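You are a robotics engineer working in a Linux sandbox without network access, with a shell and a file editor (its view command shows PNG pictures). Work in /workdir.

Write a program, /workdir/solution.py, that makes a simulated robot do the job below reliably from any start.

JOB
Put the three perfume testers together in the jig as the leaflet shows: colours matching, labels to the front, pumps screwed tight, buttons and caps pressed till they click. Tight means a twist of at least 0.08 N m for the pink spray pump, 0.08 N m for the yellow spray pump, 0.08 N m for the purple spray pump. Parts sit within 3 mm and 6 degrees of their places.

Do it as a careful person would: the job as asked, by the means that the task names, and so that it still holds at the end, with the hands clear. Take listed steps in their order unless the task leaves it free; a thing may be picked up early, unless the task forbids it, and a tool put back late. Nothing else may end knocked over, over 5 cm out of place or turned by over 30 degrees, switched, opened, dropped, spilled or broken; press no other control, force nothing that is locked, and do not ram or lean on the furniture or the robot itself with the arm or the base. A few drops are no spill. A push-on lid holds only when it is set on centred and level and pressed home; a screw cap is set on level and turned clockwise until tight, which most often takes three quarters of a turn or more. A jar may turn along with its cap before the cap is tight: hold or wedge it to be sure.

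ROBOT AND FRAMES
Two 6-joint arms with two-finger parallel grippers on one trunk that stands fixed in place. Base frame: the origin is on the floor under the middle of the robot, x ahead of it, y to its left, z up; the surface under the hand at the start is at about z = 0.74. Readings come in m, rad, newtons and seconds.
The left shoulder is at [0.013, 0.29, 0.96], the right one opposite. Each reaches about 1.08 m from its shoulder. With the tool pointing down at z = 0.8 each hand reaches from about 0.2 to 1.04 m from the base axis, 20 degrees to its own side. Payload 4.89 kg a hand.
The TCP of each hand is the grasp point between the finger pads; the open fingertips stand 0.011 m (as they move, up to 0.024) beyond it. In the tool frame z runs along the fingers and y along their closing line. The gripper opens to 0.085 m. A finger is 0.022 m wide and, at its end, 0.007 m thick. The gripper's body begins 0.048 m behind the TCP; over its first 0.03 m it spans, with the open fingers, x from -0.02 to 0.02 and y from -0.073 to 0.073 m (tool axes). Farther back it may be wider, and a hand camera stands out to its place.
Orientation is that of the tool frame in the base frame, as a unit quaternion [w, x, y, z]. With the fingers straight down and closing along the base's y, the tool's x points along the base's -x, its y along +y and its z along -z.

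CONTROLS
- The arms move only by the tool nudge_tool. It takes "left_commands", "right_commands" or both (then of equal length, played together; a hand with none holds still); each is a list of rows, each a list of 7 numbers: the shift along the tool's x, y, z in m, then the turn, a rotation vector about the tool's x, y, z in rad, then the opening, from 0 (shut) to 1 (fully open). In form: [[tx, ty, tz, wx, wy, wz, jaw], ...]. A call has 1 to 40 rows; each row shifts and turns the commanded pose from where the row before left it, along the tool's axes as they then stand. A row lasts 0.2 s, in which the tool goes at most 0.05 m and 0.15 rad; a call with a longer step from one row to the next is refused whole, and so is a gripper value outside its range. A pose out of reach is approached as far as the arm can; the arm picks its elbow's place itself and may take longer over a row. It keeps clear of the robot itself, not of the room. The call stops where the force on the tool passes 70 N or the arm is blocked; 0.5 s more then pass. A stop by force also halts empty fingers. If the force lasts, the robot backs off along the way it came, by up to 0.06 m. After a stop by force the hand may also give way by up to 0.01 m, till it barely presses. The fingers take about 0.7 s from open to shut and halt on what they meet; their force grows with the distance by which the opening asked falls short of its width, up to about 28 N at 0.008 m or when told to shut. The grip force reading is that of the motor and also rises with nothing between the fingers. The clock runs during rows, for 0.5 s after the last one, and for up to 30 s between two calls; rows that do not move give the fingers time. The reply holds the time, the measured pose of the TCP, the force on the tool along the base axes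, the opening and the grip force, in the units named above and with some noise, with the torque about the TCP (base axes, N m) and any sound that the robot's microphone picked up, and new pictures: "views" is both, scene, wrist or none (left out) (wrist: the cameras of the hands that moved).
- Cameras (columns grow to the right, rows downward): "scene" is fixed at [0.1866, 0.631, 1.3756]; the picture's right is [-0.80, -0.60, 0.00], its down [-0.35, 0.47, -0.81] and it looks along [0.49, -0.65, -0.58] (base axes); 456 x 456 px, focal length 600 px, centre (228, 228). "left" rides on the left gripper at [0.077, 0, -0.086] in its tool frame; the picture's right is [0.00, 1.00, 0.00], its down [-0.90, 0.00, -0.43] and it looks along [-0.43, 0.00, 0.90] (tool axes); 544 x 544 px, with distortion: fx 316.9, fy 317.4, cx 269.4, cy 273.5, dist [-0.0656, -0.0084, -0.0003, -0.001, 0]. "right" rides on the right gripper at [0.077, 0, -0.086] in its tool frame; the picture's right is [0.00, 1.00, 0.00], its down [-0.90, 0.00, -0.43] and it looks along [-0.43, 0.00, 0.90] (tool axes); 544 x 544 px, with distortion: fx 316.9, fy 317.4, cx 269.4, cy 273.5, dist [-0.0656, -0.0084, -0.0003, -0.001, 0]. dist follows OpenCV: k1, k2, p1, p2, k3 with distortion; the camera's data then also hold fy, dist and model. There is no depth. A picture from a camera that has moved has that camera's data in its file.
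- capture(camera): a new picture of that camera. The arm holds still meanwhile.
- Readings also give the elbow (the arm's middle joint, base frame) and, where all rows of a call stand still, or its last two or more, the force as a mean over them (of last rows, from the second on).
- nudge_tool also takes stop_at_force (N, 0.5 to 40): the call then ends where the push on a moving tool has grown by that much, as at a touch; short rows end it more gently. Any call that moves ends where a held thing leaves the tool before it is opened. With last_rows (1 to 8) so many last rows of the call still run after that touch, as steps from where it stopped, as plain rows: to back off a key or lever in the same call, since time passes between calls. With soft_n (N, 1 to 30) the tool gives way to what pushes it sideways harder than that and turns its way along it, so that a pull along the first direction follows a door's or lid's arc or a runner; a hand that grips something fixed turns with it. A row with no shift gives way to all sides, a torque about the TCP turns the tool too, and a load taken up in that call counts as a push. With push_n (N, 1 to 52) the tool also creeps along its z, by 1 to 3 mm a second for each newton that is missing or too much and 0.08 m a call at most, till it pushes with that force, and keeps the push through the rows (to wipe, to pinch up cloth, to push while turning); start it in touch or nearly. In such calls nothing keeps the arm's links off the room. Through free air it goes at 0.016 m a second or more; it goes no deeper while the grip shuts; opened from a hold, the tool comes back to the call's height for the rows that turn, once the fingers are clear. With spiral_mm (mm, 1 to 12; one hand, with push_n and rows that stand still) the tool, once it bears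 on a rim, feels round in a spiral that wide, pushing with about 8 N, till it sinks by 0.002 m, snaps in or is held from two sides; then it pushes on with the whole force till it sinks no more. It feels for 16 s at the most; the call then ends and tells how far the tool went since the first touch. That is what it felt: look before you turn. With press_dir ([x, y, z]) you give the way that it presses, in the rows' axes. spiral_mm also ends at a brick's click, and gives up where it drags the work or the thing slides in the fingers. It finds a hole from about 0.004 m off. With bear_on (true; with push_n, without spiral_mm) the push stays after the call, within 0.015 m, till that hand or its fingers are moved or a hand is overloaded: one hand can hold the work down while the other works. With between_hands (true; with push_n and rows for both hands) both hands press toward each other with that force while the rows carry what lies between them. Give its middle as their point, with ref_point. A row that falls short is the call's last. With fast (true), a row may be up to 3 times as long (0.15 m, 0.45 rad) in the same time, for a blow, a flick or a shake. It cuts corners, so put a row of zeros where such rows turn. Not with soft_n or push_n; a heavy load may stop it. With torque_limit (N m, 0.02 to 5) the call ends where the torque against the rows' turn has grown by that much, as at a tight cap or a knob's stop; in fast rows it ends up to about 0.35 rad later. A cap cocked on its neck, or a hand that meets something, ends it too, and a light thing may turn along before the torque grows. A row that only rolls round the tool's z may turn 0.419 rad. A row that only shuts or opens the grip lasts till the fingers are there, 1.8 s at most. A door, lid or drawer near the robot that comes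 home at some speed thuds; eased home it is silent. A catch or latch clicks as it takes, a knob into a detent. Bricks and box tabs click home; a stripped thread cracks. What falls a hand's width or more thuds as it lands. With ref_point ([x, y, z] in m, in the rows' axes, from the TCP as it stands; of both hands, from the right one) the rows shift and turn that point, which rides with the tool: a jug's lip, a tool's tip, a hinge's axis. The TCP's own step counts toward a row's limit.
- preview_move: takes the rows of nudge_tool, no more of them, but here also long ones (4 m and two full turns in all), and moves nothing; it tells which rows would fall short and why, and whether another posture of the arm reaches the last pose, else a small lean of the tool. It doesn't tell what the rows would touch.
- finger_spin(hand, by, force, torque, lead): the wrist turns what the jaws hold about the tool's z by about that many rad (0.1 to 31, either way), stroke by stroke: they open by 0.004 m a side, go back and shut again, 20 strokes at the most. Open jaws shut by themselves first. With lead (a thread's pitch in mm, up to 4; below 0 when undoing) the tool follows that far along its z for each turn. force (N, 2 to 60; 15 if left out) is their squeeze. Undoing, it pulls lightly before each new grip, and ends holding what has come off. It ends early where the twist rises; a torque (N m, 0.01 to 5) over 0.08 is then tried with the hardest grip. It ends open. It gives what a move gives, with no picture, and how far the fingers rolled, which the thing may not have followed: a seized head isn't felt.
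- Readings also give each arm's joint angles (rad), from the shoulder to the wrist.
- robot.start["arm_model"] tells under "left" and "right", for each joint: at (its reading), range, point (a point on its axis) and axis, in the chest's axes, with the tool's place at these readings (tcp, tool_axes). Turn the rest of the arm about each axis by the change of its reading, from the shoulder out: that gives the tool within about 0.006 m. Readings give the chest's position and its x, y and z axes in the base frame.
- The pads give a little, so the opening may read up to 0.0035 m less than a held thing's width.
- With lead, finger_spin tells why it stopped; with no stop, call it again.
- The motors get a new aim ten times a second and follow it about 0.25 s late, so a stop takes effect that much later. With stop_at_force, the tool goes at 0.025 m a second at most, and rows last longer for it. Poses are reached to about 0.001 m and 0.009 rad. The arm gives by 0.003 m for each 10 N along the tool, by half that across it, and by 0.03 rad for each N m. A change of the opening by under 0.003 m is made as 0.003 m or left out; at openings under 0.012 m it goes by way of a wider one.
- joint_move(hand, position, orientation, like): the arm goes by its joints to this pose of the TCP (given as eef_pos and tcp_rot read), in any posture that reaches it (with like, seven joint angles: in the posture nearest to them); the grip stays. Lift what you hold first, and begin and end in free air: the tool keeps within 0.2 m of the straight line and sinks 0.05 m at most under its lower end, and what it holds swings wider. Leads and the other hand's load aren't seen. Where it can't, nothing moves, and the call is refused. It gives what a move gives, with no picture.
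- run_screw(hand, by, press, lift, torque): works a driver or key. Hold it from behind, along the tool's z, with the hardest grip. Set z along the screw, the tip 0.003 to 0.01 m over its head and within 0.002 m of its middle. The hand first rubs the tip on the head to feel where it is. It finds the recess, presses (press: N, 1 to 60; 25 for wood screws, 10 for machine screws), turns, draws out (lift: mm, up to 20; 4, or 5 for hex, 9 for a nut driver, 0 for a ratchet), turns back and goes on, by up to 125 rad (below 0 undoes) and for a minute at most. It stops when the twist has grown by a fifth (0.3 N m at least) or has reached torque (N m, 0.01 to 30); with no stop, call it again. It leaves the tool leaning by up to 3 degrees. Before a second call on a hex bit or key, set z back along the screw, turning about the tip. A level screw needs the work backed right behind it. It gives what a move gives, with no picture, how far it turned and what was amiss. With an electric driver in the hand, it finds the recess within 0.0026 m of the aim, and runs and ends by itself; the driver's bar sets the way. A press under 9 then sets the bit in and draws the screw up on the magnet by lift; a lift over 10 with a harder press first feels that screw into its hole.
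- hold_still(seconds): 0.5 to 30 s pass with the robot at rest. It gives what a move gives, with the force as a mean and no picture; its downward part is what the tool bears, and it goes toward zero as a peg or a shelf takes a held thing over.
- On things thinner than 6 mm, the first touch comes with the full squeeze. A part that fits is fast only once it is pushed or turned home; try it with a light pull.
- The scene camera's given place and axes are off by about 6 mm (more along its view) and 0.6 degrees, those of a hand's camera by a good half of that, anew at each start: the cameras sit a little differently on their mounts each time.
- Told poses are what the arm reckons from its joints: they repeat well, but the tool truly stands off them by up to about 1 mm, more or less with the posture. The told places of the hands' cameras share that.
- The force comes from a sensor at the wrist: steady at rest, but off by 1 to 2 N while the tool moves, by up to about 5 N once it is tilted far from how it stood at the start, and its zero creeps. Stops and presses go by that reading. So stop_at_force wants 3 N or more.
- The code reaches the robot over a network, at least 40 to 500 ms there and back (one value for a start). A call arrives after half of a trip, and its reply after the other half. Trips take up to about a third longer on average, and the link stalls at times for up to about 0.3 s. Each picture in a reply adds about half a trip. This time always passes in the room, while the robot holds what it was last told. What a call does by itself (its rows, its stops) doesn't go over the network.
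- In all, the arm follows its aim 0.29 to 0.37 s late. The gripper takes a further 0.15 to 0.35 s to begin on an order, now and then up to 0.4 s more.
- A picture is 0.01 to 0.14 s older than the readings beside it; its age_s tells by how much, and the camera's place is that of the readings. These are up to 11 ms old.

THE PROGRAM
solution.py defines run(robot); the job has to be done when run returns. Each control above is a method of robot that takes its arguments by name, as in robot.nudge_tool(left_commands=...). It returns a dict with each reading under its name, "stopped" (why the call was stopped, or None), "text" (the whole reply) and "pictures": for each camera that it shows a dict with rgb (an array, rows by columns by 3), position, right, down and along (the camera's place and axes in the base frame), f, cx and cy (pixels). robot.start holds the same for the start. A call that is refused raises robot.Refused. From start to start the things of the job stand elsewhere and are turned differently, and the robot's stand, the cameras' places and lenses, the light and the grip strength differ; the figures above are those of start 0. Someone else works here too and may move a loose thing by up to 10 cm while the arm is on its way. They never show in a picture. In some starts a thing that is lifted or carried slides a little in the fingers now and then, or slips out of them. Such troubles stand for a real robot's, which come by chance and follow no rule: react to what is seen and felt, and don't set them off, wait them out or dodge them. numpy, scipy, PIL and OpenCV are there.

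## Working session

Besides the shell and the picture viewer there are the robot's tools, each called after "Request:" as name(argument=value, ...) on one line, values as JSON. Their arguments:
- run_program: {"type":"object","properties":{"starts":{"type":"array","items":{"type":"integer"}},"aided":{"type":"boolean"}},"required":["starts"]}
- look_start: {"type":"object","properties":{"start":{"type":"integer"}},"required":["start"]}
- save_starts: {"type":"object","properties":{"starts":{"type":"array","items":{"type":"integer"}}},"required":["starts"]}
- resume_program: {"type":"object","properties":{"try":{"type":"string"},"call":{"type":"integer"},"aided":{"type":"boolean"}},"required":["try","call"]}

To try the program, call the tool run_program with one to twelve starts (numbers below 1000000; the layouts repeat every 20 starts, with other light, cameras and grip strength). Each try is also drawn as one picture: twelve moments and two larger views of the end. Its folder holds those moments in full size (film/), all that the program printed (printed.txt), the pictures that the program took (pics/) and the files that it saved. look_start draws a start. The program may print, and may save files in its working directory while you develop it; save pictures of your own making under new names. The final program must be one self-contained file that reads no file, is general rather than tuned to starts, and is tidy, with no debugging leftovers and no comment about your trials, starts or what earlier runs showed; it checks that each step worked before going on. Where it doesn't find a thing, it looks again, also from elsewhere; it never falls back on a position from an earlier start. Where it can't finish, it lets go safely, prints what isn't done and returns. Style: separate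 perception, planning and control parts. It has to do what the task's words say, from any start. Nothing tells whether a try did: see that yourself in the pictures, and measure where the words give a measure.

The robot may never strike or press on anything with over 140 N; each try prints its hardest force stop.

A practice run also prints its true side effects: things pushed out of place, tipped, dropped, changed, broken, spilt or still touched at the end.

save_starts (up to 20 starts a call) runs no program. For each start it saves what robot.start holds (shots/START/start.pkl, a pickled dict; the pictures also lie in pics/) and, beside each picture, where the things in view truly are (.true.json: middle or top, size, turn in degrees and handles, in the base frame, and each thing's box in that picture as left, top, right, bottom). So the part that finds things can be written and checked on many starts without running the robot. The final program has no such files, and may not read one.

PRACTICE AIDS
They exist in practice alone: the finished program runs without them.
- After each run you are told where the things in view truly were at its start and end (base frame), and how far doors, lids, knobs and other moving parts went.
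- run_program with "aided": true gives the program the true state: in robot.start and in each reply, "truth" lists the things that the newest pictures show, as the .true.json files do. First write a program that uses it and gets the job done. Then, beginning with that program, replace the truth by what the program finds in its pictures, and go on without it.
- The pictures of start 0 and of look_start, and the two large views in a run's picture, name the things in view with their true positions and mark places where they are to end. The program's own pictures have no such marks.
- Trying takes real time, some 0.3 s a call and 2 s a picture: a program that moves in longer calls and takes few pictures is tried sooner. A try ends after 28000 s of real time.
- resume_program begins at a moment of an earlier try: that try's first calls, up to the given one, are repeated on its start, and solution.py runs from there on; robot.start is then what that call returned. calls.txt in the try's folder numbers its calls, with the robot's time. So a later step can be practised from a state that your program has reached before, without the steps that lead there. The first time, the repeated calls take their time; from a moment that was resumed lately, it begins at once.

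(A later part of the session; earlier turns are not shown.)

```bash
cd /workdir; ls; wc -l src/*.py dev/*.py; cat build.sh; cat src/00_head.py src/10_things.py src/12_world.py
```

```text
build.sh
dev
mont.py
pics
runs
shots
solution.py
src
start0
v
   118 src/00_head.py
   140 src/10_things.py
    44 src/12_world.py
   105 src/20_picture.py
   133 src/22_fit.py
   189 src/24_find.py
   237 src/30_plan.py
   109 src/40_control.py
   348 src/50_job.py
    12 dev/data.py
    24 dev/e1.py
    21 dev/e2.py
    22 dev/e3.py
    33 dev/e4.py
    41 dev/e5.py
    15 dev/e6.py
    16 dev/e7.py
    44 dev/jigfit.py
    55 dev/lib.py
    10 dev/t_a.py
    19 dev/t_b.py
    17 dev/t_bias.py
    25 dev/t_bias2.py
    15 dev/t_cal.py
    56 dev/t_dims.py
    23 dev/t_fix.py
    21 dev/t_mask.py
    23 dev/t_parts.py
    36 dev/t_plan.py
    31 dev/t_rel.py
    20 dev/t_slides.py
    16 dev/t_survey.py
    18 dev/t_yaw.py
    69 dev/trace.py
    32 dev/vlib.py
    66 dev/xlib.py
  2203 total
#!/bin/bash
# ./build.sh dev  -> solution.py with tracing ; ./build.sh -> clean solution.py (note(...) lines removed)
cd /workdir
if [ "$1" = dev ]; then cat src/*.py dev/trace.py > solution.py; else cat src/*.py | grep -v '^ *note(' > solution.py; fi
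python3 -c "import ast;ast.parse(open('solution.py').read())" && wc -l solution.py
"""Assembles three perfume testers in their jig: bottles, pumps, buttons, caps.

Parts of this file: geometry, the things of the job, perception, planning,
control, and the job itself. Lengths are in metres, angles in radians.
"""
from dataclasses import dataclass, replace

import cv2
import numpy as np
from scipy.spatial.transform import Rotation

# ---------------------------------------------------------------------------
# Geometry
# ---------------------------------------------------------------------------

X, Y, Z = np.eye(3)
HANDS = ("left", "right")


def turn(vector):
    return Rotation.from_rotvec(vector).as_matrix()


def turn_vector(matrix):
    return Rotation.from_matrix(matrix).as_rotvec()


def norm(vectors):
    return np.linalg.norm(vectors, axis=-1)


def wrap(angle, period=2 * np.pi):
    return (angle + period / 2) % period - period / 2


def heading(vector):
    return np.arctan2(vector[..., 1], vector[..., 0])


def ramp(value, zero, one):
    return np.clip((value - zero) / (one - zero), 0.0, 1.0)


@dataclass(frozen=True, eq=False)
class Pose:
    """A place p and axes R (as columns)."""
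    p: np.ndarray
    R: np.ndarray

    def __call__(self, points):
        return points @ self.R.T + self.p

    def __matmul__(self, other):
        return Pose(self(other.p), self.R @ other.R)

    def local(self, points):
        return (points - self.p) @ self.R

    def inverse(self):
        return Pose(-self.p @ self.R, self.R.T)

    def moved(self, shift, rotation=(0.0, 0.0, 0.0)):
        """This pose, shifted and turned about its own place along the outer axes."""
        return Pose(self.p + shift, turn(rotation) @ self.R)

    def turned_about(self, pivot, rotation):
        return Pose(pivot + turn(rotation) @ (self.p - pivot), turn(rotation) @ self.R)

    @property
    def axis(self):
        return self.R[:, 2]

    @property
    def yaw(self):
        return heading(self.R[:, 0])


def upright(x, y, z, yaw=0.0):
    return Pose(np.array([x, y, z]), turn(yaw * Z))


def tool_axes(yaw, pitch):
    """Fingers down and closing level; pitch swings them toward the camera's side."""
    yaw, pitch = np.broadcast_arrays(yaw, pitch)
    ahead = np.stack([np.cos(yaw), np.sin(yaw), 0 * yaw], -1)
    c, s = np.cos(pitch)[..., None], np.sin(pitch)[..., None]
    return np.stack([s * Z - c * ahead, np.cross(Z, ahead), -s * ahead - c * Z], -1)


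def tool_pose(stance):
    """A stance is the TCP's x, y and z, then the tool's yaw and pitch."""
    return Pose(np.array(stance[:3], float), tool_axes(stance[3], stance[4]))


def raised(stance, height):
    return stance + np.array([0, 0, height, 0, 0])


def box(half_x, half_y, low, high):
    return np.array([[sx * half_x, sy * half_y, z]
                     for sx in (-1, 1) for sy in (-1, 1) for z in (low, high)])


def circle(radius, z, count=36):
    angle = np.arange(count) * 2 * np.pi / count
    return np.c_[radius * np.cos(angle), radius * np.sin(angle), np.full(count, z)]


def cylinder(radius, low, high):
    return np.r_[circle(radius, low), circle(radius, high)]


def rounded_box(half, corner, low, high):
    arcs = circle(corner, 0.0, 12) @ turn(np.pi / 12 * Z).T
    ring = arcs + np.sign(arcs) * (half - corner)
    return np.r_[ring + low * Z, ring + high * Z]


# ---------------------------------------------------------------------------
# The things of the job, and the gripper
# ---------------------------------------------------------------------------

TABLE = 0.74
COLOURS = ("pink", "yellow", "purple")  # the leaflet's order, from the robot's left


@dataclass(frozen=True, eq=False)
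class Piece:
    """A convex piece of one colour, whose outline can be looked for."""
    vertices: np.ndarray
    colour: str = "own"
    veiled_by: str = None  # a colour that may cover a part of it
    edges_above: float = -1.0  # below this height, shade blurs its outline


@dataclass(frozen=True)
class Solid:
    """An upright prism to keep clear of: a rectangle grown by a radius, maybe tapering."""
    low: float
    high: float
    half_x: float = 0.0
    half_y: float = 0.0
    radius: float = 0.0
    taper: float = 0.0

    def distance(self, points):
        x, y, z = points[..., 0], points[..., 1], points[..., 2]
        x = (abs(x) - self.half_x + self.taper * z) / np.hypot(1, self.taper)
        side = self._corner(x, abs(y) - self.half_y) - self.radius
        return self._corner(side, np.maximum(self.low - z, z - self.high))

    @staticmethod
    def _corner(a, b):
        return np.hypot(np.maximum(a, 0), np.maximum(b, 0)) + np.minimum(np.maximum(a, b), 0)


@dataclass(frozen=True, eq=False)
class Fixture:
    """A thing that is not handled. Its x axis points away from the robot."""
    name: str
    colour: str
    pieces: tuple
    solids: tuple
    plan_height: float  # the height at which it shows its ground plan best


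JIG_HEIGHT, POCKET_PITCH, BLOCK_HEIGHT = 0.023, 0.07, 0.062
JIG = Fixture(
    "jig", "white", (Piece(box(0.0342, 0.1041, 0.0, JIG_HEIGHT), edges_above=JIG_HEIGHT - 1e-4),),
    (Solid(0.0, JIG_HEIGHT, 0.0346, 0.1041), Solid(0.0, 0.007, 0.011, 0.124)), 0.02)
BLOCK = Fixture(
    "pump block", "wood", (Piece(box(0.03, 0.087, 0.0, BLOCK_HEIGHT)),),
    (Solid(0.0, BLOCK_HEIGHT, 0.03, 0.087),), 0.04)
LEAFLET = Fixture(
    "leaflet", "white",
    (Piece(np.array([[x, y, z] for x, z in ((-0.0965, 0), (0, 0.265)) for y in (-0.21, 0.21)])),),
    (Solid(0.0, 0.265, 0.0965, 0.21, 0.005, taper=0.0965 / 0.265),), 0.0)


@dataclass(frozen=True, eq=False)
class Kind:
    """A kind of part. Its z axis is its own; a bottle's label is on its -x face."""
    name: str
    pieces: tuple
    solids: tuple
    width: float
    grip: float  # where on its axis the pads take it
    depth: float  # how far below that the pads end
    seat: float  # height of its origin over the table in the finished tester
    entry: float  # how far above its seat it first meets the tester
    swatch: np.ndarray  # points at which it shows its colour truly


BOTTLE = Kind(
    "bottle",
    (Piece(rounded_box(0.0166, 0.004, 0.008, 0.0507), veiled_by="white"),
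     Piece(cylinder(0.0085, 0.06, 0.074), "white")),
    (Solid(0.0, 0.06, 0.02, 0.02), Solid(0.06, 0.074, radius=0.0085)),
    width=0.04, grip=0.045, depth=0.015, seat=0.008, entry=0.015, swatch=cylinder(0.014, 0.02, 0.048))
PUMP = Kind(
    "pump",
    (Piece(cylinder(0.0122, 0.0004, 0.0156)), Piece(cylinder(0.0019, 0.0156, 0.0258), "white")),
    (Solid(0.0, 0.016, radius=0.0125), Solid(-0.05, 0.026, radius=0.002)),
    width=0.025, grip=0.009, depth=0.0065, seat=0.069, entry=0.063, swatch=circle(0.007, 0.0156))
BUTTON = Kind(
    "button", (Piece(cylinder(0.0074, 0.0002, 0.0133)),), (Solid(0.0, 0.014, radius=0.0075),),
    width=0.015, grip=0.008, depth=0.0055, seat=0.089, entry=0.006, swatch=circle(0.004, 0.012))
CAP = Kind(
    "cap", (Piece(np.r_[cylinder(0.0165, 0.0007, 0.04), circle(0.015, 0.0413)]),),
    (Solid(0.0, 0.041, radius=0.0165),),
    width=0.033, grip=0.026, depth=0.012, seat=0.069, entry=0.034, swatch=cylinder(0.01, 0.01, 0.035))
KINDS = (BOTTLE, PUMP, BUTTON, CAP)  # the leaflet's order of steps


@dataclass(eq=False)
class Part:
    kind: Kind
    tester: str  # the colour of the tester that it goes into
    pose: Pose = None  # None while it is not found
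    oriented: bool = False  # its label, or which end is open, has been seen
    fitted: bool = False

    def __str__(self):
        return f"{self.kind.name} of the {self.tester} tester"

    @property
    def colour(self):
        return "white" if self.kind is BUTTON else self.tester

    @property
    def tones(self):
        """The colours that it may seem to have, in shade or where it mirrors the wood."""
        if self.colour == "purple":
            return "purple", "pink"
        return ("yellow", "wood") if self.colour == "yellow" and self.kind is not PUMP else self.colour

    def middle(self, pose=None):
        return (pose or self.pose)(self.kind.pieces[0].vertices.mean(0))


def finger_reach(gap):
    """How far the fingertips stand beyond the TCP at this opening."""
    return np.interp(gap, [0.025, 0.04, 0.06, 0.085], [0.024, 0.022, 0.0185, 0.011])


def gripper_hulls(gap):
    """Convex hulls in the tool frame that cover the gripper as its camera sees it."""
    tip = finger_reach(gap)
    hulls = [np.r_[box(0.02, 0.02, -0.07, -0.055), box(0.03, 0.04, -0.09, -0.08)]]
    for side in (-Y, Y):
        face = side * gap / 2
        knuckle = box(0.019, 0.016, tip - 0.064, tip - 0.044) + face + side * 0.016
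        hulls += [box(0.011, 0.004, tip - 0.038, tip) + face + side * 0.004,
                  np.r_[box(0.009, 0.006, tip - 0.03, tip - 0.008) + face + side * 0.007, knuckle],
                  np.r_[box(0.02, 0.03, -0.09, -0.07) + side * 0.043, knuckle]]
    return hulls


class World:
    """Where the things are, as far as it has been seen."""

    def __init__(self):
        self.fixtures = {}
        self.parts = [Part(kind, colour) for kind in KINDS for colour in COLOURS]

    def part(self, kind, tester):
        return next(p for p in self.parts if p.kind is kind and p.tester == tester)

    def pocket(self, tester, height):
        """The pose at a height over the table on the axis of a tester's pocket."""
        across = (1 - COLOURS.index(tester)) * POCKET_PITCH
        return self.fixtures[JIG] @ upright(0.0, across, height)

    def solids(self, without=()):
        placed = list(self.fixtures.items())
        placed += [(part.kind, part.pose) for part in self.parts if part.pose and part not in without]
        return [(solid, pose) for thing, pose in placed if thing not in without for solid in thing.solids]

    def distance(self, points, without=()):
        """How far points are from the nearest thing on the table."""
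        nearest = np.full(points.shape[:-1], np.inf)
        for solid, pose in self.solids(without):
            nearest = np.minimum(nearest, solid.distance(pose.local(points)))
        return nearest

    def leaflet_hides(self, point, eye):
        if LEAFLET not in self.fixtures:
            return False
        sight = self.fixtures[LEAFLET].local(np.linspace(point, eye, 40))
        return LEAFLET.solids[0].distance(sight).min() < 0.005

    def has_room(self, part, pose):
        """Whether a loose part could rest at this pose."""
        middle = part.middle(pose)
        if not (0.3 < middle[0] < 1.2 and abs(middle[1]) < 0.65):
            return False
        if part.kind is PUMP and pose.axis[2] > 0.7:
            return (BLOCK in self.fixtures
                    and BLOCK.solids[0].distance(self.fixtures[BLOCK].local(pose.p)) < 0.005)
        return self.distance(middle, without=(part,)) > 0.3 * part.kind.width
```

```bash
cd /workdir; cat src/20_picture.py src/22_fit.py
```

```text
# ---------------------------------------------------------------------------
# Perception: pictures and the fit of shapes to them
# ---------------------------------------------------------------------------

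def likeness(colour, rgb):
    """How well pixels show a colour, 0 to 1; the table is (1, 1, 1) in rgb."""
    if isinstance(colour, tuple):
        return np.minimum(sum(likeness(tone, rgb) for tone in colour), 1.0)
    log = np.log(rgb)
    red, blue, light = log[..., 0] - log[..., 1], log[..., 2] - log[..., 1], log.mean(-1)
    tint, hue, warmth = np.hypot(red, blue), np.degrees(np.arctan2(blue, red)), red - blue
    if colour == "table":
        return ramp(tint, 0.2, 0.12) * ramp(warmth + 0.15 * np.maximum(light, 0), 0.14, 0.08)
    if colour == "white":
        return (ramp(warmth + 0.15 * light, 0.08, 0.16) * ramp(tint, 0.4, 0.3)
                * ramp(red + blue, 0.2, 0.1) * ramp(light, -0.8, -0.5))
    if colour == "wood":
        return ramp(tint, 0.3, 0.4) * ramp(blue, -0.85, -0.7) * ramp(hue, -35, -45)
    if colour == "yellow":
        return ramp(blue, -0.45, -0.7) * ramp(hue, -55, -65)
    if colour == "pink":
        return ramp(tint, 0.25, 0.4) * ramp(hue, -35, -25) * ramp(hue, 35, 25)
    return ramp(tint, 0.12, 0.25) * ramp(hue, 25, 35) * ramp(hue, 110, 90)


def told_pose(shot):
    u, _, vt = np.linalg.svd(np.array([shot["right"], shot["down"], shot["along"]]).T)
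    return Pose(np.array(shot["position"], float), u @ vt)


class Camera:
    """A hand's camera: its told place on the tool, its true seat there, its colour cast."""

    def __init__(self):
        self.mount, self._mounts = None, []
        self.seat = Pose(np.zeros(3), np.eye(3))
        self.table_tint = None
        self.calibrated = False

    def learn_mount(self, tool, shot):
        mount = tool.inverse() @ told_pose(shot)
        self._mounts.append(np.r_[mount.p, turn_vector(mount.R)])
        middle = np.median(self._mounts, axis=0)
        self.mount = Pose(middle[:3], turn(middle[3:]))


class Picture:
    """One picture of a hand's camera, with colours relative to the table's."""

    def __init__(self, shot, camera, gap):
        self.camera, self.gap, self.told = camera, gap, told_pose(shot)
        self.tool = self.told @ camera.mount.inverse()
        self.focal = np.array([shot["f"], shot.get("fy", shot["f"])])
        self.middle = np.array([shot["cx"], shot["cy"]])
        self.dist = np.array(shot.get("dist", np.zeros(5)), float)
        self.rgb = self._balanced(shot["rgb"])
        self.refresh()

    def _balanced(self, rgb):
        rgb = cv2.GaussianBlur(rgb.astype(np.float32) + 8, (0, 0), 0.6)
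        some = rgb[:2 * len(rgb) // 3:4, ::4].reshape(-1, 3)
        if self.camera.table_tint is None:
            self.camera.table_tint = np.median(some / some[:, 1:2], axis=0)
        some = some / self.camera.table_tint
        table = np.ptp(np.log(some), axis=1) < 0.1
        level = np.median(some[table if table.sum() > 200 else slice(None), 1])
        return rgb / (self.camera.table_tint * level)

    def refresh(self):
        """Takes on the camera's seat as it is now known, and masks the gripper."""
        self.eye = self.told @ self.camera.seat
        mask = np.zeros(self.rgb.shape[:2], np.uint8)
        for hull in gripper_hulls(self.gap):
            corners = self.project(self.tool(hull)).astype(np.int32)
            cv2.fillConvexPoly(mask, cv2.convexHull(corners), 1)
        margin = np.ones((3, 3) if self.camera.calibrated else (21, 21))
        self.clear = 1.0 - cv2.dilate(mask, margin).astype(np.float32)

    def project(self, points):
        local = self.eye.local(points)
        flat = local[..., :2] / np.maximum(local[..., 2:], 0.005)
        x, y = flat[..., 0], flat[..., 1]
        r2 = np.minimum(x * x + y * y, 2.5)
        k1, k2, p1, p2, _ = self.dist
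        skew = np.stack([2 * p1 * x * y + p2 * (r2 + 2 * x * x),
                         p1 * (r2 + 2 * y * y) + 2 * p2 * x * y], -1)
        bent = flat * (1 + k1 * r2 + k2 * r2 * r2)[..., None] + skew * (r2 < 2.5)[..., None]
        return bent * self.focal + self.middle

    def at_height(self, pixel, z):
        """The point at height z that a pixel shows."""
        matrix = np.eye(3)
        matrix[[0, 1], [0, 1]], matrix[:2, 2] = self.focal, self.middle
        flat = cv2.undistortPoints(np.array([[pixel]], float), matrix, self.dist)[0, 0]
        ray = self.eye.R @ np.append(flat, 1.0)
        return self.eye.p + ray * (z - self.eye.p[2]) / min(ray[2], -1e-3)

    def sample(self, pixels):
        """Colours at these pixels, and whether the camera has a clear view there."""
        grid = np.clip(pixels, -50, 5000).astype(np.float32).reshape(len(pixels), -1, 2)
        rgb = cv2.remap(self.rgb, grid, None, cv2.INTER_LINEAR, borderMode=cv2.BORDER_REPLICATE)
        clear = cv2.remap(self.clear, grid, None, cv2.INTER_LINEAR) > 0.99
        return rgb.reshape(pixels.shape[:-1] + (3,)), clear.reshape(pixels.shape[:-1])


@dataclass
class Edges:
    """Points on a piece's outline, and how far outward the picture shows an edge."""
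    picture: Picture
    points: np.ndarray
    normals: np.ndarray
    offsets: np.ndarray
    seen: np.ndarray
    found: np.ndarray
    merged: np.ndarray  # the same colour goes on outside the outline

    def rates(self, shifts, rotations, pivot):
        """Pixels that the found points go outward for one unit of each motion."""
        points = self.points[self.found, None]
        steps = shifts + np.cross(rotations, points - pivot)
        flow = self.picture.project(points + 0.01 * steps) - self.picture.project(points)
        return 100 * (flow * self.normals[self.found, None]).sum(-1)


def outline(picture, vertices):
    """Evenly spread points on the outline of a convex body, with outward normals."""
    pixels = picture.project(vertices)
    first = cv2.convexHull(pixels.astype(np.float32), returnPoints=False)[:, 0]
    second = np.roll(first, -1)
    sides = pixels[second] - pixels[first]
    lengths = norm(sides) + 1e-9
    ends = np.cumsum(lengths)
    count = int(np.clip(ends[-1] / 3, 16, 160))
    along = (np.arange(count) + 0.5) * ends[-1] / count
    i = np.searchsorted(ends, along)
    share = ((ends[i] - along) / lengths[i])[:, None]
    points = vertices[first[i]] * share + vertices[second[i]] * (1 - share)
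    return points, np.c_[sides[i, 1], -sides[i, 0]] / lengths[i, None]


def find_edges(picture, piece, colour, pose, reach):
    """Looks across a piece's outline, up to reach pixels, for where its colour ends."""
    points, normals = outline(picture, pose(piece.vertices))
    across = np.arange(-reach - 3.0, reach + 3.1, 0.5)
    rgb, clear = picture.sample(picture.project(points)[:, None] + normals[:, None] * across[:, None])

    def beside(values, first):
        count = len(across) - 12
        return sum(values[:, first + k:first + k + count] for k in range(3)) / 3

    own = likeness(colour if piece.colour == "own" else piece.colour, rgb)
    step = beside(own, 0) - beside(own, 10)
    usable = beside(clear * 1.0, 0) + beside(clear * 1.0, 10) > 1.9
    if piece.veiled_by:
        usable &= beside(likeness(piece.veiled_by, rgb) * (rgb.mean(-1) > 1.05), 10) < 0.5
    hue = rgb - 0.7 * rgb.mean(-1, keepdims=True)
    slope = norm(hue[:, 4:] - hue[:, :-4])
    nearness = np.exp(-0.5 * (across[6:-6] / reach) ** 2)
    best = (usable * ramp(step, 0.1, 0.5) * slope[:, 4:-4] * nearness).argmax(1)
    rows = np.arange(len(points))
    around = slope[rows[:, None], best[:, None] + 4 + np.arange(-2, 3)]
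    around = np.maximum(around - 0.7 * around.max(1, keepdims=True), 0.0) + 1e-9
    offsets = across[best + 6] + around @ np.arange(-1.0, 1.1, 0.5) / around.sum(1)
    seen = usable[:, usable.shape[1] // 2] & (pose.local(points)[:, 2] > piece.edges_above)
    found = seen & usable[rows, best] & (step[rows, best] > 0.3)
    return Edges(picture, points, normals, offsets, seen, found, seen & ~found & (own.mean(1) > 0.8))


def robust_step(rates, offsets, so_far, reach):
    """The motion that brings outlines onto edges, held back by a unit prior."""
    step = np.zeros(len(so_far))
    for scale in np.maximum(reach * np.array([1.0, 0.5, 0.3, 0.2]), 0.5):
        weighted = rates.T / (1 + ((offsets - rates @ step) / scale) ** 2)
        step = np.linalg.solve(weighted @ rates + np.eye(len(step)), weighted @ offsets - so_far)
    return step


def motions(shifts=(), rotations=()):
    """The ways a thing may move in a fit, each as large as is to be expected."""
    none = np.zeros(3)
    return (np.array([*shifts, *[none for _ in rotations]]),
            np.array([*[none for _ in shifts], *rotations]))


ON_TABLE = motions([0.01 * X, 0.01 * Y], [0.3 * Z])
SLIGHTLY = motions([0.001 * X, 0.001 * Y], [0.005 * Z])


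def fit(pictures, pieces, colour, pose, freedom=ON_TABLE, reaches=(8, 5, 3, 2), pivot=None):
    """Moves a pose until the pieces' outlines lie on the edges in the pictures."""
    shifts, rotations = freedom
    pivot = pose.p if pivot is None else pivot
    start, amounts = pose, np.zeros(len(shifts))
    for reach in reaches:
        edges = [find_edges(picture, piece, colour, pose, reach)
                 for picture in pictures for piece in pieces]
        rates = np.concatenate([e.rates(shifts, rotations, pivot + amounts @ shifts) for e in edges])
        amounts = amounts + robust_step(
            rates, np.concatenate([e.offsets[e.found] for e in edges]), amounts, reach)
        pose = start.turned_about(pivot, amounts @ rotations).moved(amounts @ shifts)
    return pose


def agreement(pictures, pieces, colour, pose, within=1.5, lenient=False):
    """How much of the outlines is in view, in pictures, and the share of it on edges.

    If lenient, stretches in front of a like colour count as out of view.
    """
    seen, met = np.zeros((2, len(pieces)))
    for picture in pictures:
        for i, piece in enumerate(pieces):
            edges = find_edges(picture, piece, colour, pose, 3)
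            if np.ptp(picture.project(edges.points), axis=0).min() > 7:
                seen[i] += edges.seen.mean() - lenient * edges.merged.mean()
                met[i] += (edges.found & (abs(edges.offsets) < within)).mean()
    return seen.max(), met.sum() / max(seen.sum(), 1e-9)


def calibrate(camera, pictures, jig):
    """Finds a camera's true seat, and the jig, from pictures at several wrist rolls."""
    seat_shifts, seat_rotations = motions(0.003 * np.eye(3), 0.005 * np.eye(3))
    jig_shifts, jig_rotations = ON_TABLE
    start, amounts = jig, np.zeros(9)
    for reach in (14, 8, 4, 2, 2):
        rates, offsets = [], []
        for picture in pictures:
            edges, eye = find_edges(picture, JIG.pieces[0], JIG.colour, jig, reach), picture.eye
            rates.append(np.c_[edges.rates(jig_shifts, jig_rotations, jig.p),
                               -edges.rates(seat_shifts @ eye.R.T, seat_rotations @ eye.R.T, eye.p)])
            offsets.append(edges.offsets[edges.found])
        amounts = amounts + robust_step(np.concatenate(rates), np.concatenate(offsets), amounts, reach)
        jig = start.moved(amounts[:3] @ jig_shifts, amounts[:3] @ jig_rotations)
        camera.seat = Pose(amounts[3:] @ seat_shifts, turn(amounts[3:] @ seat_rotations))
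        for picture in pictures:
            picture.refresh()
    return jig
```

```bash
cd /workdir; cat src/24_find.py src/30_plan.py
```

```text
# ---------------------------------------------------------------------------
# Perception: finding the things
# ---------------------------------------------------------------------------

def find_fixture(pictures, fixture):
    """The pose of a fixture, by its ground plan with bare table around it, or None."""
    cell, plan = 0.005, fixture.solids[0]
    grid = np.stack(np.mgrid[0.3:1.3:cell, -0.65:0.65:cell], -1)
    own, views, bare = np.zeros((3,) + grid.shape[:2], np.float32)
    points = np.dstack([grid, np.full(own.shape, TABLE + fixture.plan_height)])
    for picture in pictures:
        rgb, clear = picture.sample(picture.project(points))
        own += clear * likeness(fixture.colour, rgb)
        views += clear
        bare = np.maximum(bare, clear * likeness("table", rgb))
    own = own / np.maximum(views, 1) - bare
    span = int(np.hypot(plan.half_x, plan.half_y) / cell) + 5
    offsets = np.stack(np.mgrid[-span:span + 1, -span:span + 1], -1) * cell
    best, pose = -np.inf, None
    for yaw in np.radians(np.arange(-88, 90, 4)):
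        outside = (abs(offsets @ turn(yaw * Z)[:2, :2]) - (plan.half_x, plan.half_y)).max(-1)
        inner, ring = outside < 0, (outside > 0) & (outside < 0.02)
        score = (cv2.filter2D(own, -1, inner / inner.sum(), borderType=cv2.BORDER_CONSTANT)
                 + cv2.filter2D(bare, -1, ring / ring.sum(), borderType=cv2.BORDER_CONSTANT))
        if score.max() > best:
            best, pose = score.max(), upright(*grid.reshape(-1, 2)[score.argmax()], TABLE, yaw)
    pose = fit(pictures, fixture.pieces, fixture.colour, pose, reaches=(14, 8, 5, 3))
    _, met = agreement(pictures, fixture.pieces, fixture.colour, pose, within=3)
    return pose if best > 1.0 and met > 0.4 else None


def blobs(picture, colour):
    """The middles and areas of the patches of a colour, in pixels."""
    mask = ((likeness(colour, picture.rgb) > 0.5) * picture.clear).astype(np.uint8)
    mask = cv2.morphologyEx(mask, cv2.MORPH_OPEN, np.ones((4, 4)))
    mask = cv2.morphologyEx(mask, cv2.MORPH_CLOSE, np.ones((3, 3)))
    _, _, stats, middles = cv2.connectedComponentsWithStats(mask)
    return zip(middles[1:], stats[1:, cv2.CC_STAT_AREA])


def lying(kind, yaw):
    """A part on its side on the table, its own axis pointing along yaw."""
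    return Pose((TABLE + kind.width / 2) * Z, turn(yaw * Z) @ turn(np.pi / 2 * Y))


def ways_to_rest(kind):
    """Poses, at the base's axis, in which a part may be found."""
    sides = np.arange(6) * np.pi / 6
    if kind is BOTTLE:
        return [upright(0, 0, TABLE, yaw) for yaw in sides[:3]]
    if kind is PUMP:
        return [upright(0, 0, TABLE + BLOCK_HEIGHT)] + [lying(kind, yaw) for yaw in sides]
    if kind is BUTTON:
        return [upright(0, 0, TABLE)]
    return [upright(0, 0, TABLE)] + [lying(kind, yaw) for yaw in sides]


def in_view(pictures, point, world):
    """The pictures that have a clear sight of a point."""
    return [picture for picture in pictures
            if picture.sample(picture.project(point[None]))[1][0]
            and not world.leaflet_hides(point, picture.eye.p)]


def has_colour(pictures, part, pose):
    """Whether what is at a pose has the part's colour rather than another tester's."""
    samples = [picture.sample(picture.project(pose(part.kind.swatch))) for picture in pictures]
    rgb = np.concatenate([rgb[clear] for rgb, clear in samples])
    others = tuple(colour for colour in COLOURS if colour != part.colour)
    return (likeness(part.tones, rgb).sum() > 0.3 * len(rgb)
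            and likeness(part.colour, rgb).sum() >= likeness(others, rgb).sum())


def sightings(pictures, part, world):
    """Poses at which the pictures show such a part, with their scores, the best first."""
    pieces, found, tried = part.kind.pieces, [], []
    for picture in pictures:
        for pixel, area in blobs(picture, part.colour):
            for way, rest in enumerate(ways_to_rest(part.kind)):
                middle = picture.at_height(pixel, part.middle(rest)[2])
                pose = rest.moved(middle - part.middle(rest))
                expected = cv2.contourArea(cv2.convexHull(
                    picture.project(pose(pieces[0].vertices)).astype(np.float32)))
                if (not 0.3 * expected < area < 2.2 * expected or not world.has_room(part, pose)
                        or any(w == way and norm(m - middle) < 0.005 for w, m in tried)):
                    continue
                tried.append((way, middle))
                views = in_view(pictures, middle, world)
                if picture not in views:
                    continue
                pose = fit([picture], pieces, part.tones, pose, reaches=(6, 3))
                if agreement([picture], pieces, part.tones, pose)[1] < 0.4:
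                    continue
                pose = fit(views, pieces, part.tones, pose, reaches=(4, 3, 2))
                seen, met = agreement(views, pieces, part.tones, pose)
                if met > 0.45 and seen > 0.5 and world.has_room(part, pose) and has_colour(views, part, pose):
                    found.append((met * seen / (seen + 0.1), pose))
    return sorted(found, key=lambda sighting: -sighting[0])


def face_views(pictures, world, points, normal, least=0.3):
    """The colours at points of a flat face, and how squarely it is seen, by picture."""
    middle = points.mean(0)
    for picture in in_view(pictures, middle, world):
        sight = picture.eye.p - middle
        squareness = sight @ normal / norm(sight)
        rgb, clear = picture.sample(picture.project(points))
        if squareness > least and clear.mean() > 0.8:
            yield rgb[clear], squareness / norm(sight)


def label_signs(pictures, world, part):
    """For each side of a bottle, from 1 for a label to -1 for none; 0 if it isn't seen."""
    patch = np.stack(np.mgrid[-0.02:-0.02:1j, -0.01:0.01:9j, 0.024:0.036:7j], -1).reshape(-1, 3)
    signs = []
    for quarter in range(4):
        side = Pose(part.pose.p, part.pose.R @ turn(quarter * np.pi / 2 * Z))
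        total, weights = 0.0, 0.5
        for rgb, weight in face_views(pictures, world, side(patch), -side.R[:, 0], 0.35):
            liquid = np.maximum(likeness(part.colour, rgb), likeness("wood", rgb))
            total += weight * (likeness("white", rgb) - liquid).mean()
            weights += weight
        signs.append(total / weights)
    return np.array(signs)


def turned_to_label(pictures, world, part):
    """A bottle's pose with its label on the -x side, or None; and the signs of its sides."""
    signs = label_signs(pictures, world, part)
    best, second = np.sort(signs)[:-3:-1]
    if second < 0.15 and best > 0.35 or second < -0.35 and best > -0.15:
        return Pose(part.pose.p, part.pose.R @ turn(signs.argmax() * np.pi / 2 * Z)), signs
    return None, signs


def end_relief(pictures, world, part, pose):
    """How unevenly lit the end at a part's origin looks, as a hollow does; None if unseen."""
    points = np.concatenate([circle(share * part.kind.width, 0.0, 16) for share in (0.05, 0.2, 0.3, 0.42)])
    views = list(face_views(pictures, world, pose(points), -pose.axis, 0.42))
    if not views:
        return None
    rgb, _ = max(views, key=lambda view: view[1])
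    return np.subtract(*np.percentile(np.log(rgb.mean(-1)), (88, 12)))


def end_over_end(part, pose):
    """The pose of a cap or button that fills the same space the other way round."""
    return Pose(pose(part.kind.solids[0].high * Z), pose.R @ turn(np.pi * X))


def track(pictures, part, pose, reaches=(8, 5, 3, 2)):
    """A resting part's pose, fitted from near it, or None if the pictures don't show it there."""
    pieces = part.kind.pieces
    pose = fit(pictures, pieces, part.tones, pose, reaches=reaches, pivot=part.middle(pose))
    seen, met = agreement(pictures, pieces, part.tones, pose, within=2, lenient=True)
    return pose if seen > 0.15 and met > 0.45 and has_colour(pictures, part, pose) else None


def in_hand(picture, part, hold):
    """A held part's pose in the tool's frame, where it may have slid or swung on the pads."""
    pieces, pose = part.kind.pieces, picture.tool @ hold
    x, y, z = picture.tool.R.T
    pads = pose(part.kind.grip * Z)

    def score(candidate):
        seen, met = agreement([picture], pieces, part.tones, candidate, within=1.3, lenient=True)
        return met * seen / (seen + 0.05)

    steady = fit([picture], pieces, part.tones, pose, motions([0.001 * y]), (3, 2))
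    sliding = motions([0.0015 * x, 0.001 * y, 0.004 * z], [0.1 * y])
    starts = [steady.moved(shift * z) for shift in (0.0, -0.004, 0.004)]
    starts += [steady.turned_about(pads, swing * y) for swing in (-0.3, -0.15, 0.15, 0.3)]
    slid = max((fit([picture], pieces, part.tones, start, sliding, (6, 3, 2), pads) for start in starts),
               key=score)
    return picture.tool.inverse() @ (slid if score(slid) > score(steady) + 0.2 else steady)


def seat_seen(picture, part, world):
    """Where a part has to go, going by what it is to sit on, as this picture shows that."""
    seat = world.pocket(part.tester, part.kind.seat)
    if part.kind is BOTTLE:
        jig = world.fixtures[JIG]
        seen = fit([picture], JIG.pieces, JIG.colour, jig, SLIGHTLY, (5, 3, 2)) @ jig.inverse() @ seat
    else:
        base = world.part(KINDS[KINDS.index(part.kind) - 1], part.tester)
        seen = track([picture], base, base.pose, (5, 3, 2))
    if seen is None or norm((seen.p - seat.p)[:2]) > 0.004:
        return seat
    return upright(*seen.p[:2], seat.p[2], seat.yaw)
# ---------------------------------------------------------------------------
# Planning
# ---------------------------------------------------------------------------

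SIDE = {"left": 1.0, "right": -1.0}
ARM_BASE = np.array([0.06, 0.42, 0.96])  # the left arm's; the right one's is opposite
UPPER_ARM, FOREARM, WRIST_ASIDE, WRIST_LINK, HAND_LENGTH = 0.425, 0.392, 0.134, 0.1, 0.242
MAX_STRETCH, MAX_ROLL, MAX_LEAN = 0.803, 2.95, 1.05
CAMERA_MOUNT = np.array([0.077, 0.0, -0.086])
OPEN = 0.085
RELEASE = 0.012  # how much wider than a part the fingers open to let it go
HOVER = 0.05  # height over a grasp from which the part is looked at
SIGHTING = 0.055  # height over the first touch from which the tester is looked at
YAWS = np.arange(-12, 12) * np.pi / 12


def bearing(hand, wrist):
    """The heading of the plane in which the arm bends to put its wrist there."""
    offset = wrist - ARM_BASE * (1, SIDE[hand], 1)
    return heading(offset) + np.arcsin(np.clip(SIDE[hand] * WRIST_ASIDE / norm(offset[..., :2]), -1, 1))


def unwound(hand, stances):
    """The same stances, with their yaws within the wrist's one turn."""
    stances = np.array(stances, float)
    wrist = stances[..., :3] - HAND_LENGTH * tool_axes(stances[..., 3], stances[..., 4])[..., 2]
    plane = bearing(hand, wrist)
    stances[..., 3] = plane + wrap(stances[..., 3] - plane)
    return stances


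def posture(hand, stances):
    """Whether the arm reaches the stances, how far it stretches, and points of its links."""
    axes = tool_axes(stances[..., 3], stances[..., 4])
    wrist = stances[..., :3] - HAND_LENGTH * axes[..., 2]
    plane = bearing(hand, wrist)
    normal = np.stack([-np.sin(plane), np.cos(plane), 0 * plane], -1)
    link = np.cross(axes[..., 2], normal)
    link /= norm(link)[..., None]
    roll = np.arctan2((axes[..., 1] * -link).sum(-1), (axes[..., 0] * -link).sum(-1))
    roll += 2 * np.pi * np.round((stances[..., 3] - plane - roll) / (2 * np.pi))
    joint = wrist - WRIST_LINK * link
    span = joint + SIDE[hand] * WRIST_ASIDE * normal - ARM_BASE * (1, SIDE[hand], 1)
    stretch = norm(span)[..., None]
    near = (FOREARM ** 2 - UPPER_ARM ** 2 + stretch ** 2) / (2 * stretch)
    bend = np.sqrt(np.maximum(FOREARM ** 2 - near ** 2, 0))
    forearm = (bend * np.cross(span, normal) - near * span) / stretch
    forearm_end = joint + SIDE[hand] * 0.127 * normal
    points = [wrist, joint, forearm_end] + [forearm_end + share * forearm for share in (0.25, 0.5)]
    reached = (stretch[..., 0] < MAX_STRETCH) & (stretch[..., 0] > 0.22) & (abs(roll) < MAX_ROLL)
    return reached, stretch[..., 0], np.stack(points, -2)


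def hand_spheres(gap):
    """Rows of x, y, z and radius in the tool frame: the fingertips', and all the others."""
    tip, face = finger_reach(gap), gap / 2
    tips, rest = [], [(0, 0, -0.1, 0.05), (0, 0, -0.16, 0.068), (0.083, 0, -0.098, 0.036)]
    for side in (-1, 1):
        tips += [(x, side * (face + 0.004), tip - back, 0.0045)
                 for x in (-0.007, 0, 0.007) for back in (0.004, 0.013, 0.024)]
        rest += [(0, side * (face + 0.007), tip - 0.028, 0.009),
                 (0, side * (face + 0.012), tip - 0.046, 0.013),
                 (0, side * (face + 0.026), tip - 0.056, 0.012),
                 (0, side * 0.05, -0.075, 0.026)]
    return np.array(tips), np.array(rest)


@dataclass
class Grasp:
    hand: str
    stance: np.ndarray
    opening: float
    rest: Pose = None  # where the part has to be set down on its way, if anywhere


class Planner:
    """Chooses grasps, looks and routes that the arms reach and that touch nothing."""

    def __init__(self, world):
        self.world = world

    def clearance(self, hand, stances, gap, without=(), load=None):
        """The least free space round the arm and its load; -1 where it doesn't reach."""
        reached, _, links = posture(hand, stances)
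        tips, rest = hand_spheres(gap)
        carried = np.zeros((0, 4)) if load is None else np.c_[load, np.zeros(len(load))]
        spheres = np.r_[tips, rest, carried]
        axes = tool_axes(stances[..., 3], stances[..., 4])
        points = np.concatenate(
            [stances[..., None, :3] + spheres[:, :3] @ np.swapaxes(axes, -1, -2), links], -2)
        radii = np.r_[spheres[:, 3], np.full(links.shape[-2], 0.075)]
        free = np.full(reached.shape, -1.0)
        points = points[reached]
        over_table = (points[..., 2] - TABLE - radii)[..., len(tips):]
        free[reached] = np.minimum((self.world.distance(points, without) - radii).min(-1),
                                   over_table.min(-1) + 0.003)
        return free

    def effort(self, hand, stances, gap, without, rise):
        """The cost of coming straight down to stances; infinite where that can't be done."""
        column = np.stack([raised(stances, share * rise) for share in (0.0, 0.25, 0.5, 1.0)])
        free = self.clearance(hand, column, gap, without).min(0)
        stretch = posture(hand, stances)[1]
        roll = abs(stances[..., 3] - bearing(hand, stances[..., :3]))
        lean = abs(stances[..., 4])
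        cost = (2 * ramp(free, 0.014, 0.002) + ramp(stretch, 0.75, MAX_STRETCH) + 0.08 * roll
                + ramp(roll, 2.6, MAX_ROLL) + 0.4 * ramp(lean, 0.1, 0.2) + 1.5 * lean ** 2)
        return np.where((free > 0.002) & (lean < MAX_LEAN), cost, np.inf)

    def route(self, hand, start, goal, gap, without=(), load=None):
        """Stances that lead up, across and down from start to goal, or None."""
        levels = (0.0, 0.84, 0.87, 0.9, 0.93, 0.96, 1.0, 1.06)
        paths = []
        for first in sorted({max(start[2], level) for level in levels}):
            for last in sorted({max(goal[2], level) for level in levels}):
                a, b = raised(start, first - start[2]), raised(goal, last - goal[2])
                inward = (a + b) / 2
                inward[[0, 2]] = min(inward[0], 0.6), max(first, last)
                paths += [np.array([start, a, b, goal]), np.array([start, a, inward, b, goal])]
        paths.sort(key=lambda path: norm(np.diff(path[:, :3], axis=0)).sum() + 0.01 * len(path))
        for margin in (0.022, 0.008):
            for path in paths:
                across = np.concatenate([np.linspace(a, b, 20) for a, b in zip(path[1:-2], path[2:-1])])
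                if self.clearance(hand, across, gap, without, load).min() > margin:
                    return path[1:]
        return None

    def grasps(self, part, pose):
        """Stances in which the pads close across a part, level and clear of its support."""
        kind = part.kind
        if abs(pose.axis[2]) < 0.7:
            yaws = heading(pose.axis) + np.array([0, np.pi])
        else:
            yaws = pose.yaw + (YAWS[::6] if kind is BOTTLE else YAWS)
        pitches = (0.0, -0.22, 0.22, -0.44, 0.44, 0.6, 0.7, 0.79, 0.88, 0.97)
        yaw, pitch = np.array([(yaw, pitch) for yaw in yaws for pitch in pitches]).T
        return self.grasp_stances(part, pose, yaw, pitch)

    @staticmethod
    def grasp_stances(part, pose, yaw, pitch):
        kind = part.kind
        grip = pose(kind.grip * Z)
        support = pose.p[2] if pose.axis[2] > 0.7 else TABLE
        toward_corner = np.clip(pitch / 0.7, -1, 1)
        dip = 0.011 * (1 - abs(toward_corner)) * abs(np.sin(pitch))
        depth = np.minimum(kind.depth, grip[2] - support - 0.0025 - dip)
        axes = tool_axes(yaw, pitch)
        pad_end = finger_reach(kind.width) * axes[..., 2] - 0.011 * toward_corner[..., None] * axes[..., 0]
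        return np.concatenate([grip - depth[..., None] * Z - pad_end, np.stack([yaw, pitch], -1)], -1)

    @staticmethod
    def stances_for(hand, hold, place, yaws, lean=0.0):
        """Stances that put a held part's origin at a place, leaning it by lean from upright."""
        pitch = wrap(np.arctan2(hold.axis[0], -hold.axis[2]) + lean)
        yaws = np.atleast_1d(yaws)
        tcp = place - tool_axes(yaws, pitch) @ hold.p
        return unwound(hand, np.c_[tcp, yaws, np.full(len(yaws), pitch)])

    def fitting(self, hand, part, hold, seat):
        """The best stance that puts a held part at its seat, and its cost."""
        yaws = seat.yaw + heading(hold.R[1]) - np.pi / 2 if part.kind is BOTTLE else YAWS
        stances = self.stances_for(hand, hold, seat.p, yaws)
        tester = tuple(p for p in self.world.parts if p is part or (p.fitted and p.tester == part.tester))
        cost = self.effort(hand, stances, part.kind.width + RELEASE, tester, part.kind.entry + SIGHTING)
        return stances[cost.argmin()], cost.min()

    def pickings(self, part, pose):
        """All the grasps that can be made, with their costs, the cheapest first."""
        without = (part, BLOCK) if part.kind is PUMP and pose.axis[2] > 0.7 else (part,)
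        options = []
        for hand in HANDS:
            stances = unwound(hand, self.grasps(part, pose))
            across = ramp(SIDE[hand] * pose.p[1], 0.15, -0.15)
            for slack, extra in ((0.02, 0.0), (0.009, 1.0)):
                opening = part.kind.width + slack
                costs = self.effort(hand, stances, opening, without, HOVER) + across + extra
                options += [(cost, Grasp(hand, stance, opening))
                            for cost, stance in zip(costs, stances) if np.isfinite(cost)]
        return sorted(options, key=lambda option: option[0])

    def direct_grasp(self, part, pose):
        """The best grasp from which the part can go straight onto its tester, or None."""
        seat, best, least = self.world.pocket(part.tester, part.kind.seat), None, np.inf
        for cost, grasp in self.pickings(part, pose):
            if cost >= least:
                break
            cost += self.fitting(grasp.hand, part, tool_pose(grasp.stance).inverse() @ pose, seat)[1]
            if cost < least:
                best, least = grasp, cost
        return best

    def rests(self, hand, part, hold, near):
        """Stances that set a held part down on free table, with its poses, the best first."""
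        spots = np.stack(np.mgrid[0.46:0.8:0.06, -0.36:0.43:0.06, TABLE:TABLE:1j], -1).reshape(-1, 3)
        spots = spots[self.world.distance(spots + 0.015 * Z, (part,)) > 0.07]
        spots = spots[np.argsort(norm(spots - near) + norm(spots - (0.6, 0.2 * SIDE[hand], TABLE)))[:6]]
        kind, options = part.kind, []
        ways = [] if kind is PUMP else [(0.0, 0.0, 0.0)]
        ways += [] if kind is BOTTLE else [(lean, kind.width / 2, 1.0) for lean in (-np.pi / 2, np.pi / 2)]
        for lean, height, extra in ways:
            stances = np.concatenate(
                [self.stances_for(hand, hold, spot + height * Z, YAWS[::2], lean) for spot in spots])
            costs = self.effort(hand, stances, kind.width + RELEASE, (part,), HOVER)
            options += zip(costs + extra + norm(stances[:, :3] - near), stances)
        options.sort(key=lambda option: option[0])
        return [(stance, tool_pose(stance) @ hold) for cost, stance in options if np.isfinite(cost)]

    def grasp(self, part):
        """A grasp that takes a part to its tester, or else to a better place on the table."""
        direct = self.direct_grasp(part, part.pose)
        if direct:
            return direct
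        for _, grasp in self.pickings(part, part.pose)[:12]:
            hold = tool_pose(grasp.stance).inverse() @ part.pose
            for _, rest in self.rests(grasp.hand, part, hold, part.pose.p)[:24]:
                if self.direct_grasp(part, rest):
                    return replace(grasp, rest=rest)
        return None

    def look(self, point, side, slant, hands=HANDS):
        """A hand and stance whose camera sees a point from a side, at a slant from upright."""
        options = np.array([(side + turned, distance, 2 * abs(turned) + 5 * distance)
                            for turned in (0, -0.3, 0.3, -0.6, 0.6) for distance in (0.24, 0.29, 0.35)])
        sides, distance, cost = options.T
        eyes = point + distance[:, None] * np.c_[
            np.sin(slant) * np.cos(sides), np.sin(slant) * np.sin(sides), np.full(len(sides), np.cos(slant))]
        tcp = eyes - tool_axes(sides + np.pi, 0.0) @ CAMERA_MOUNT
        best = (np.inf, None)
        for hand in hands:
            stances = unwound(hand, np.c_[tcp, sides + np.pi, 0 * sides])
            total = np.where(self.clearance(hand, stances, OPEN) > 0.025,
                             cost + 2 * ramp(SIDE[hand] * point[1], 0.1, -0.2), np.inf)
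            if total.min() < best[0]:
                best = (total.min(), (hand, stances[total.argmin()]))
        return best[1]
```

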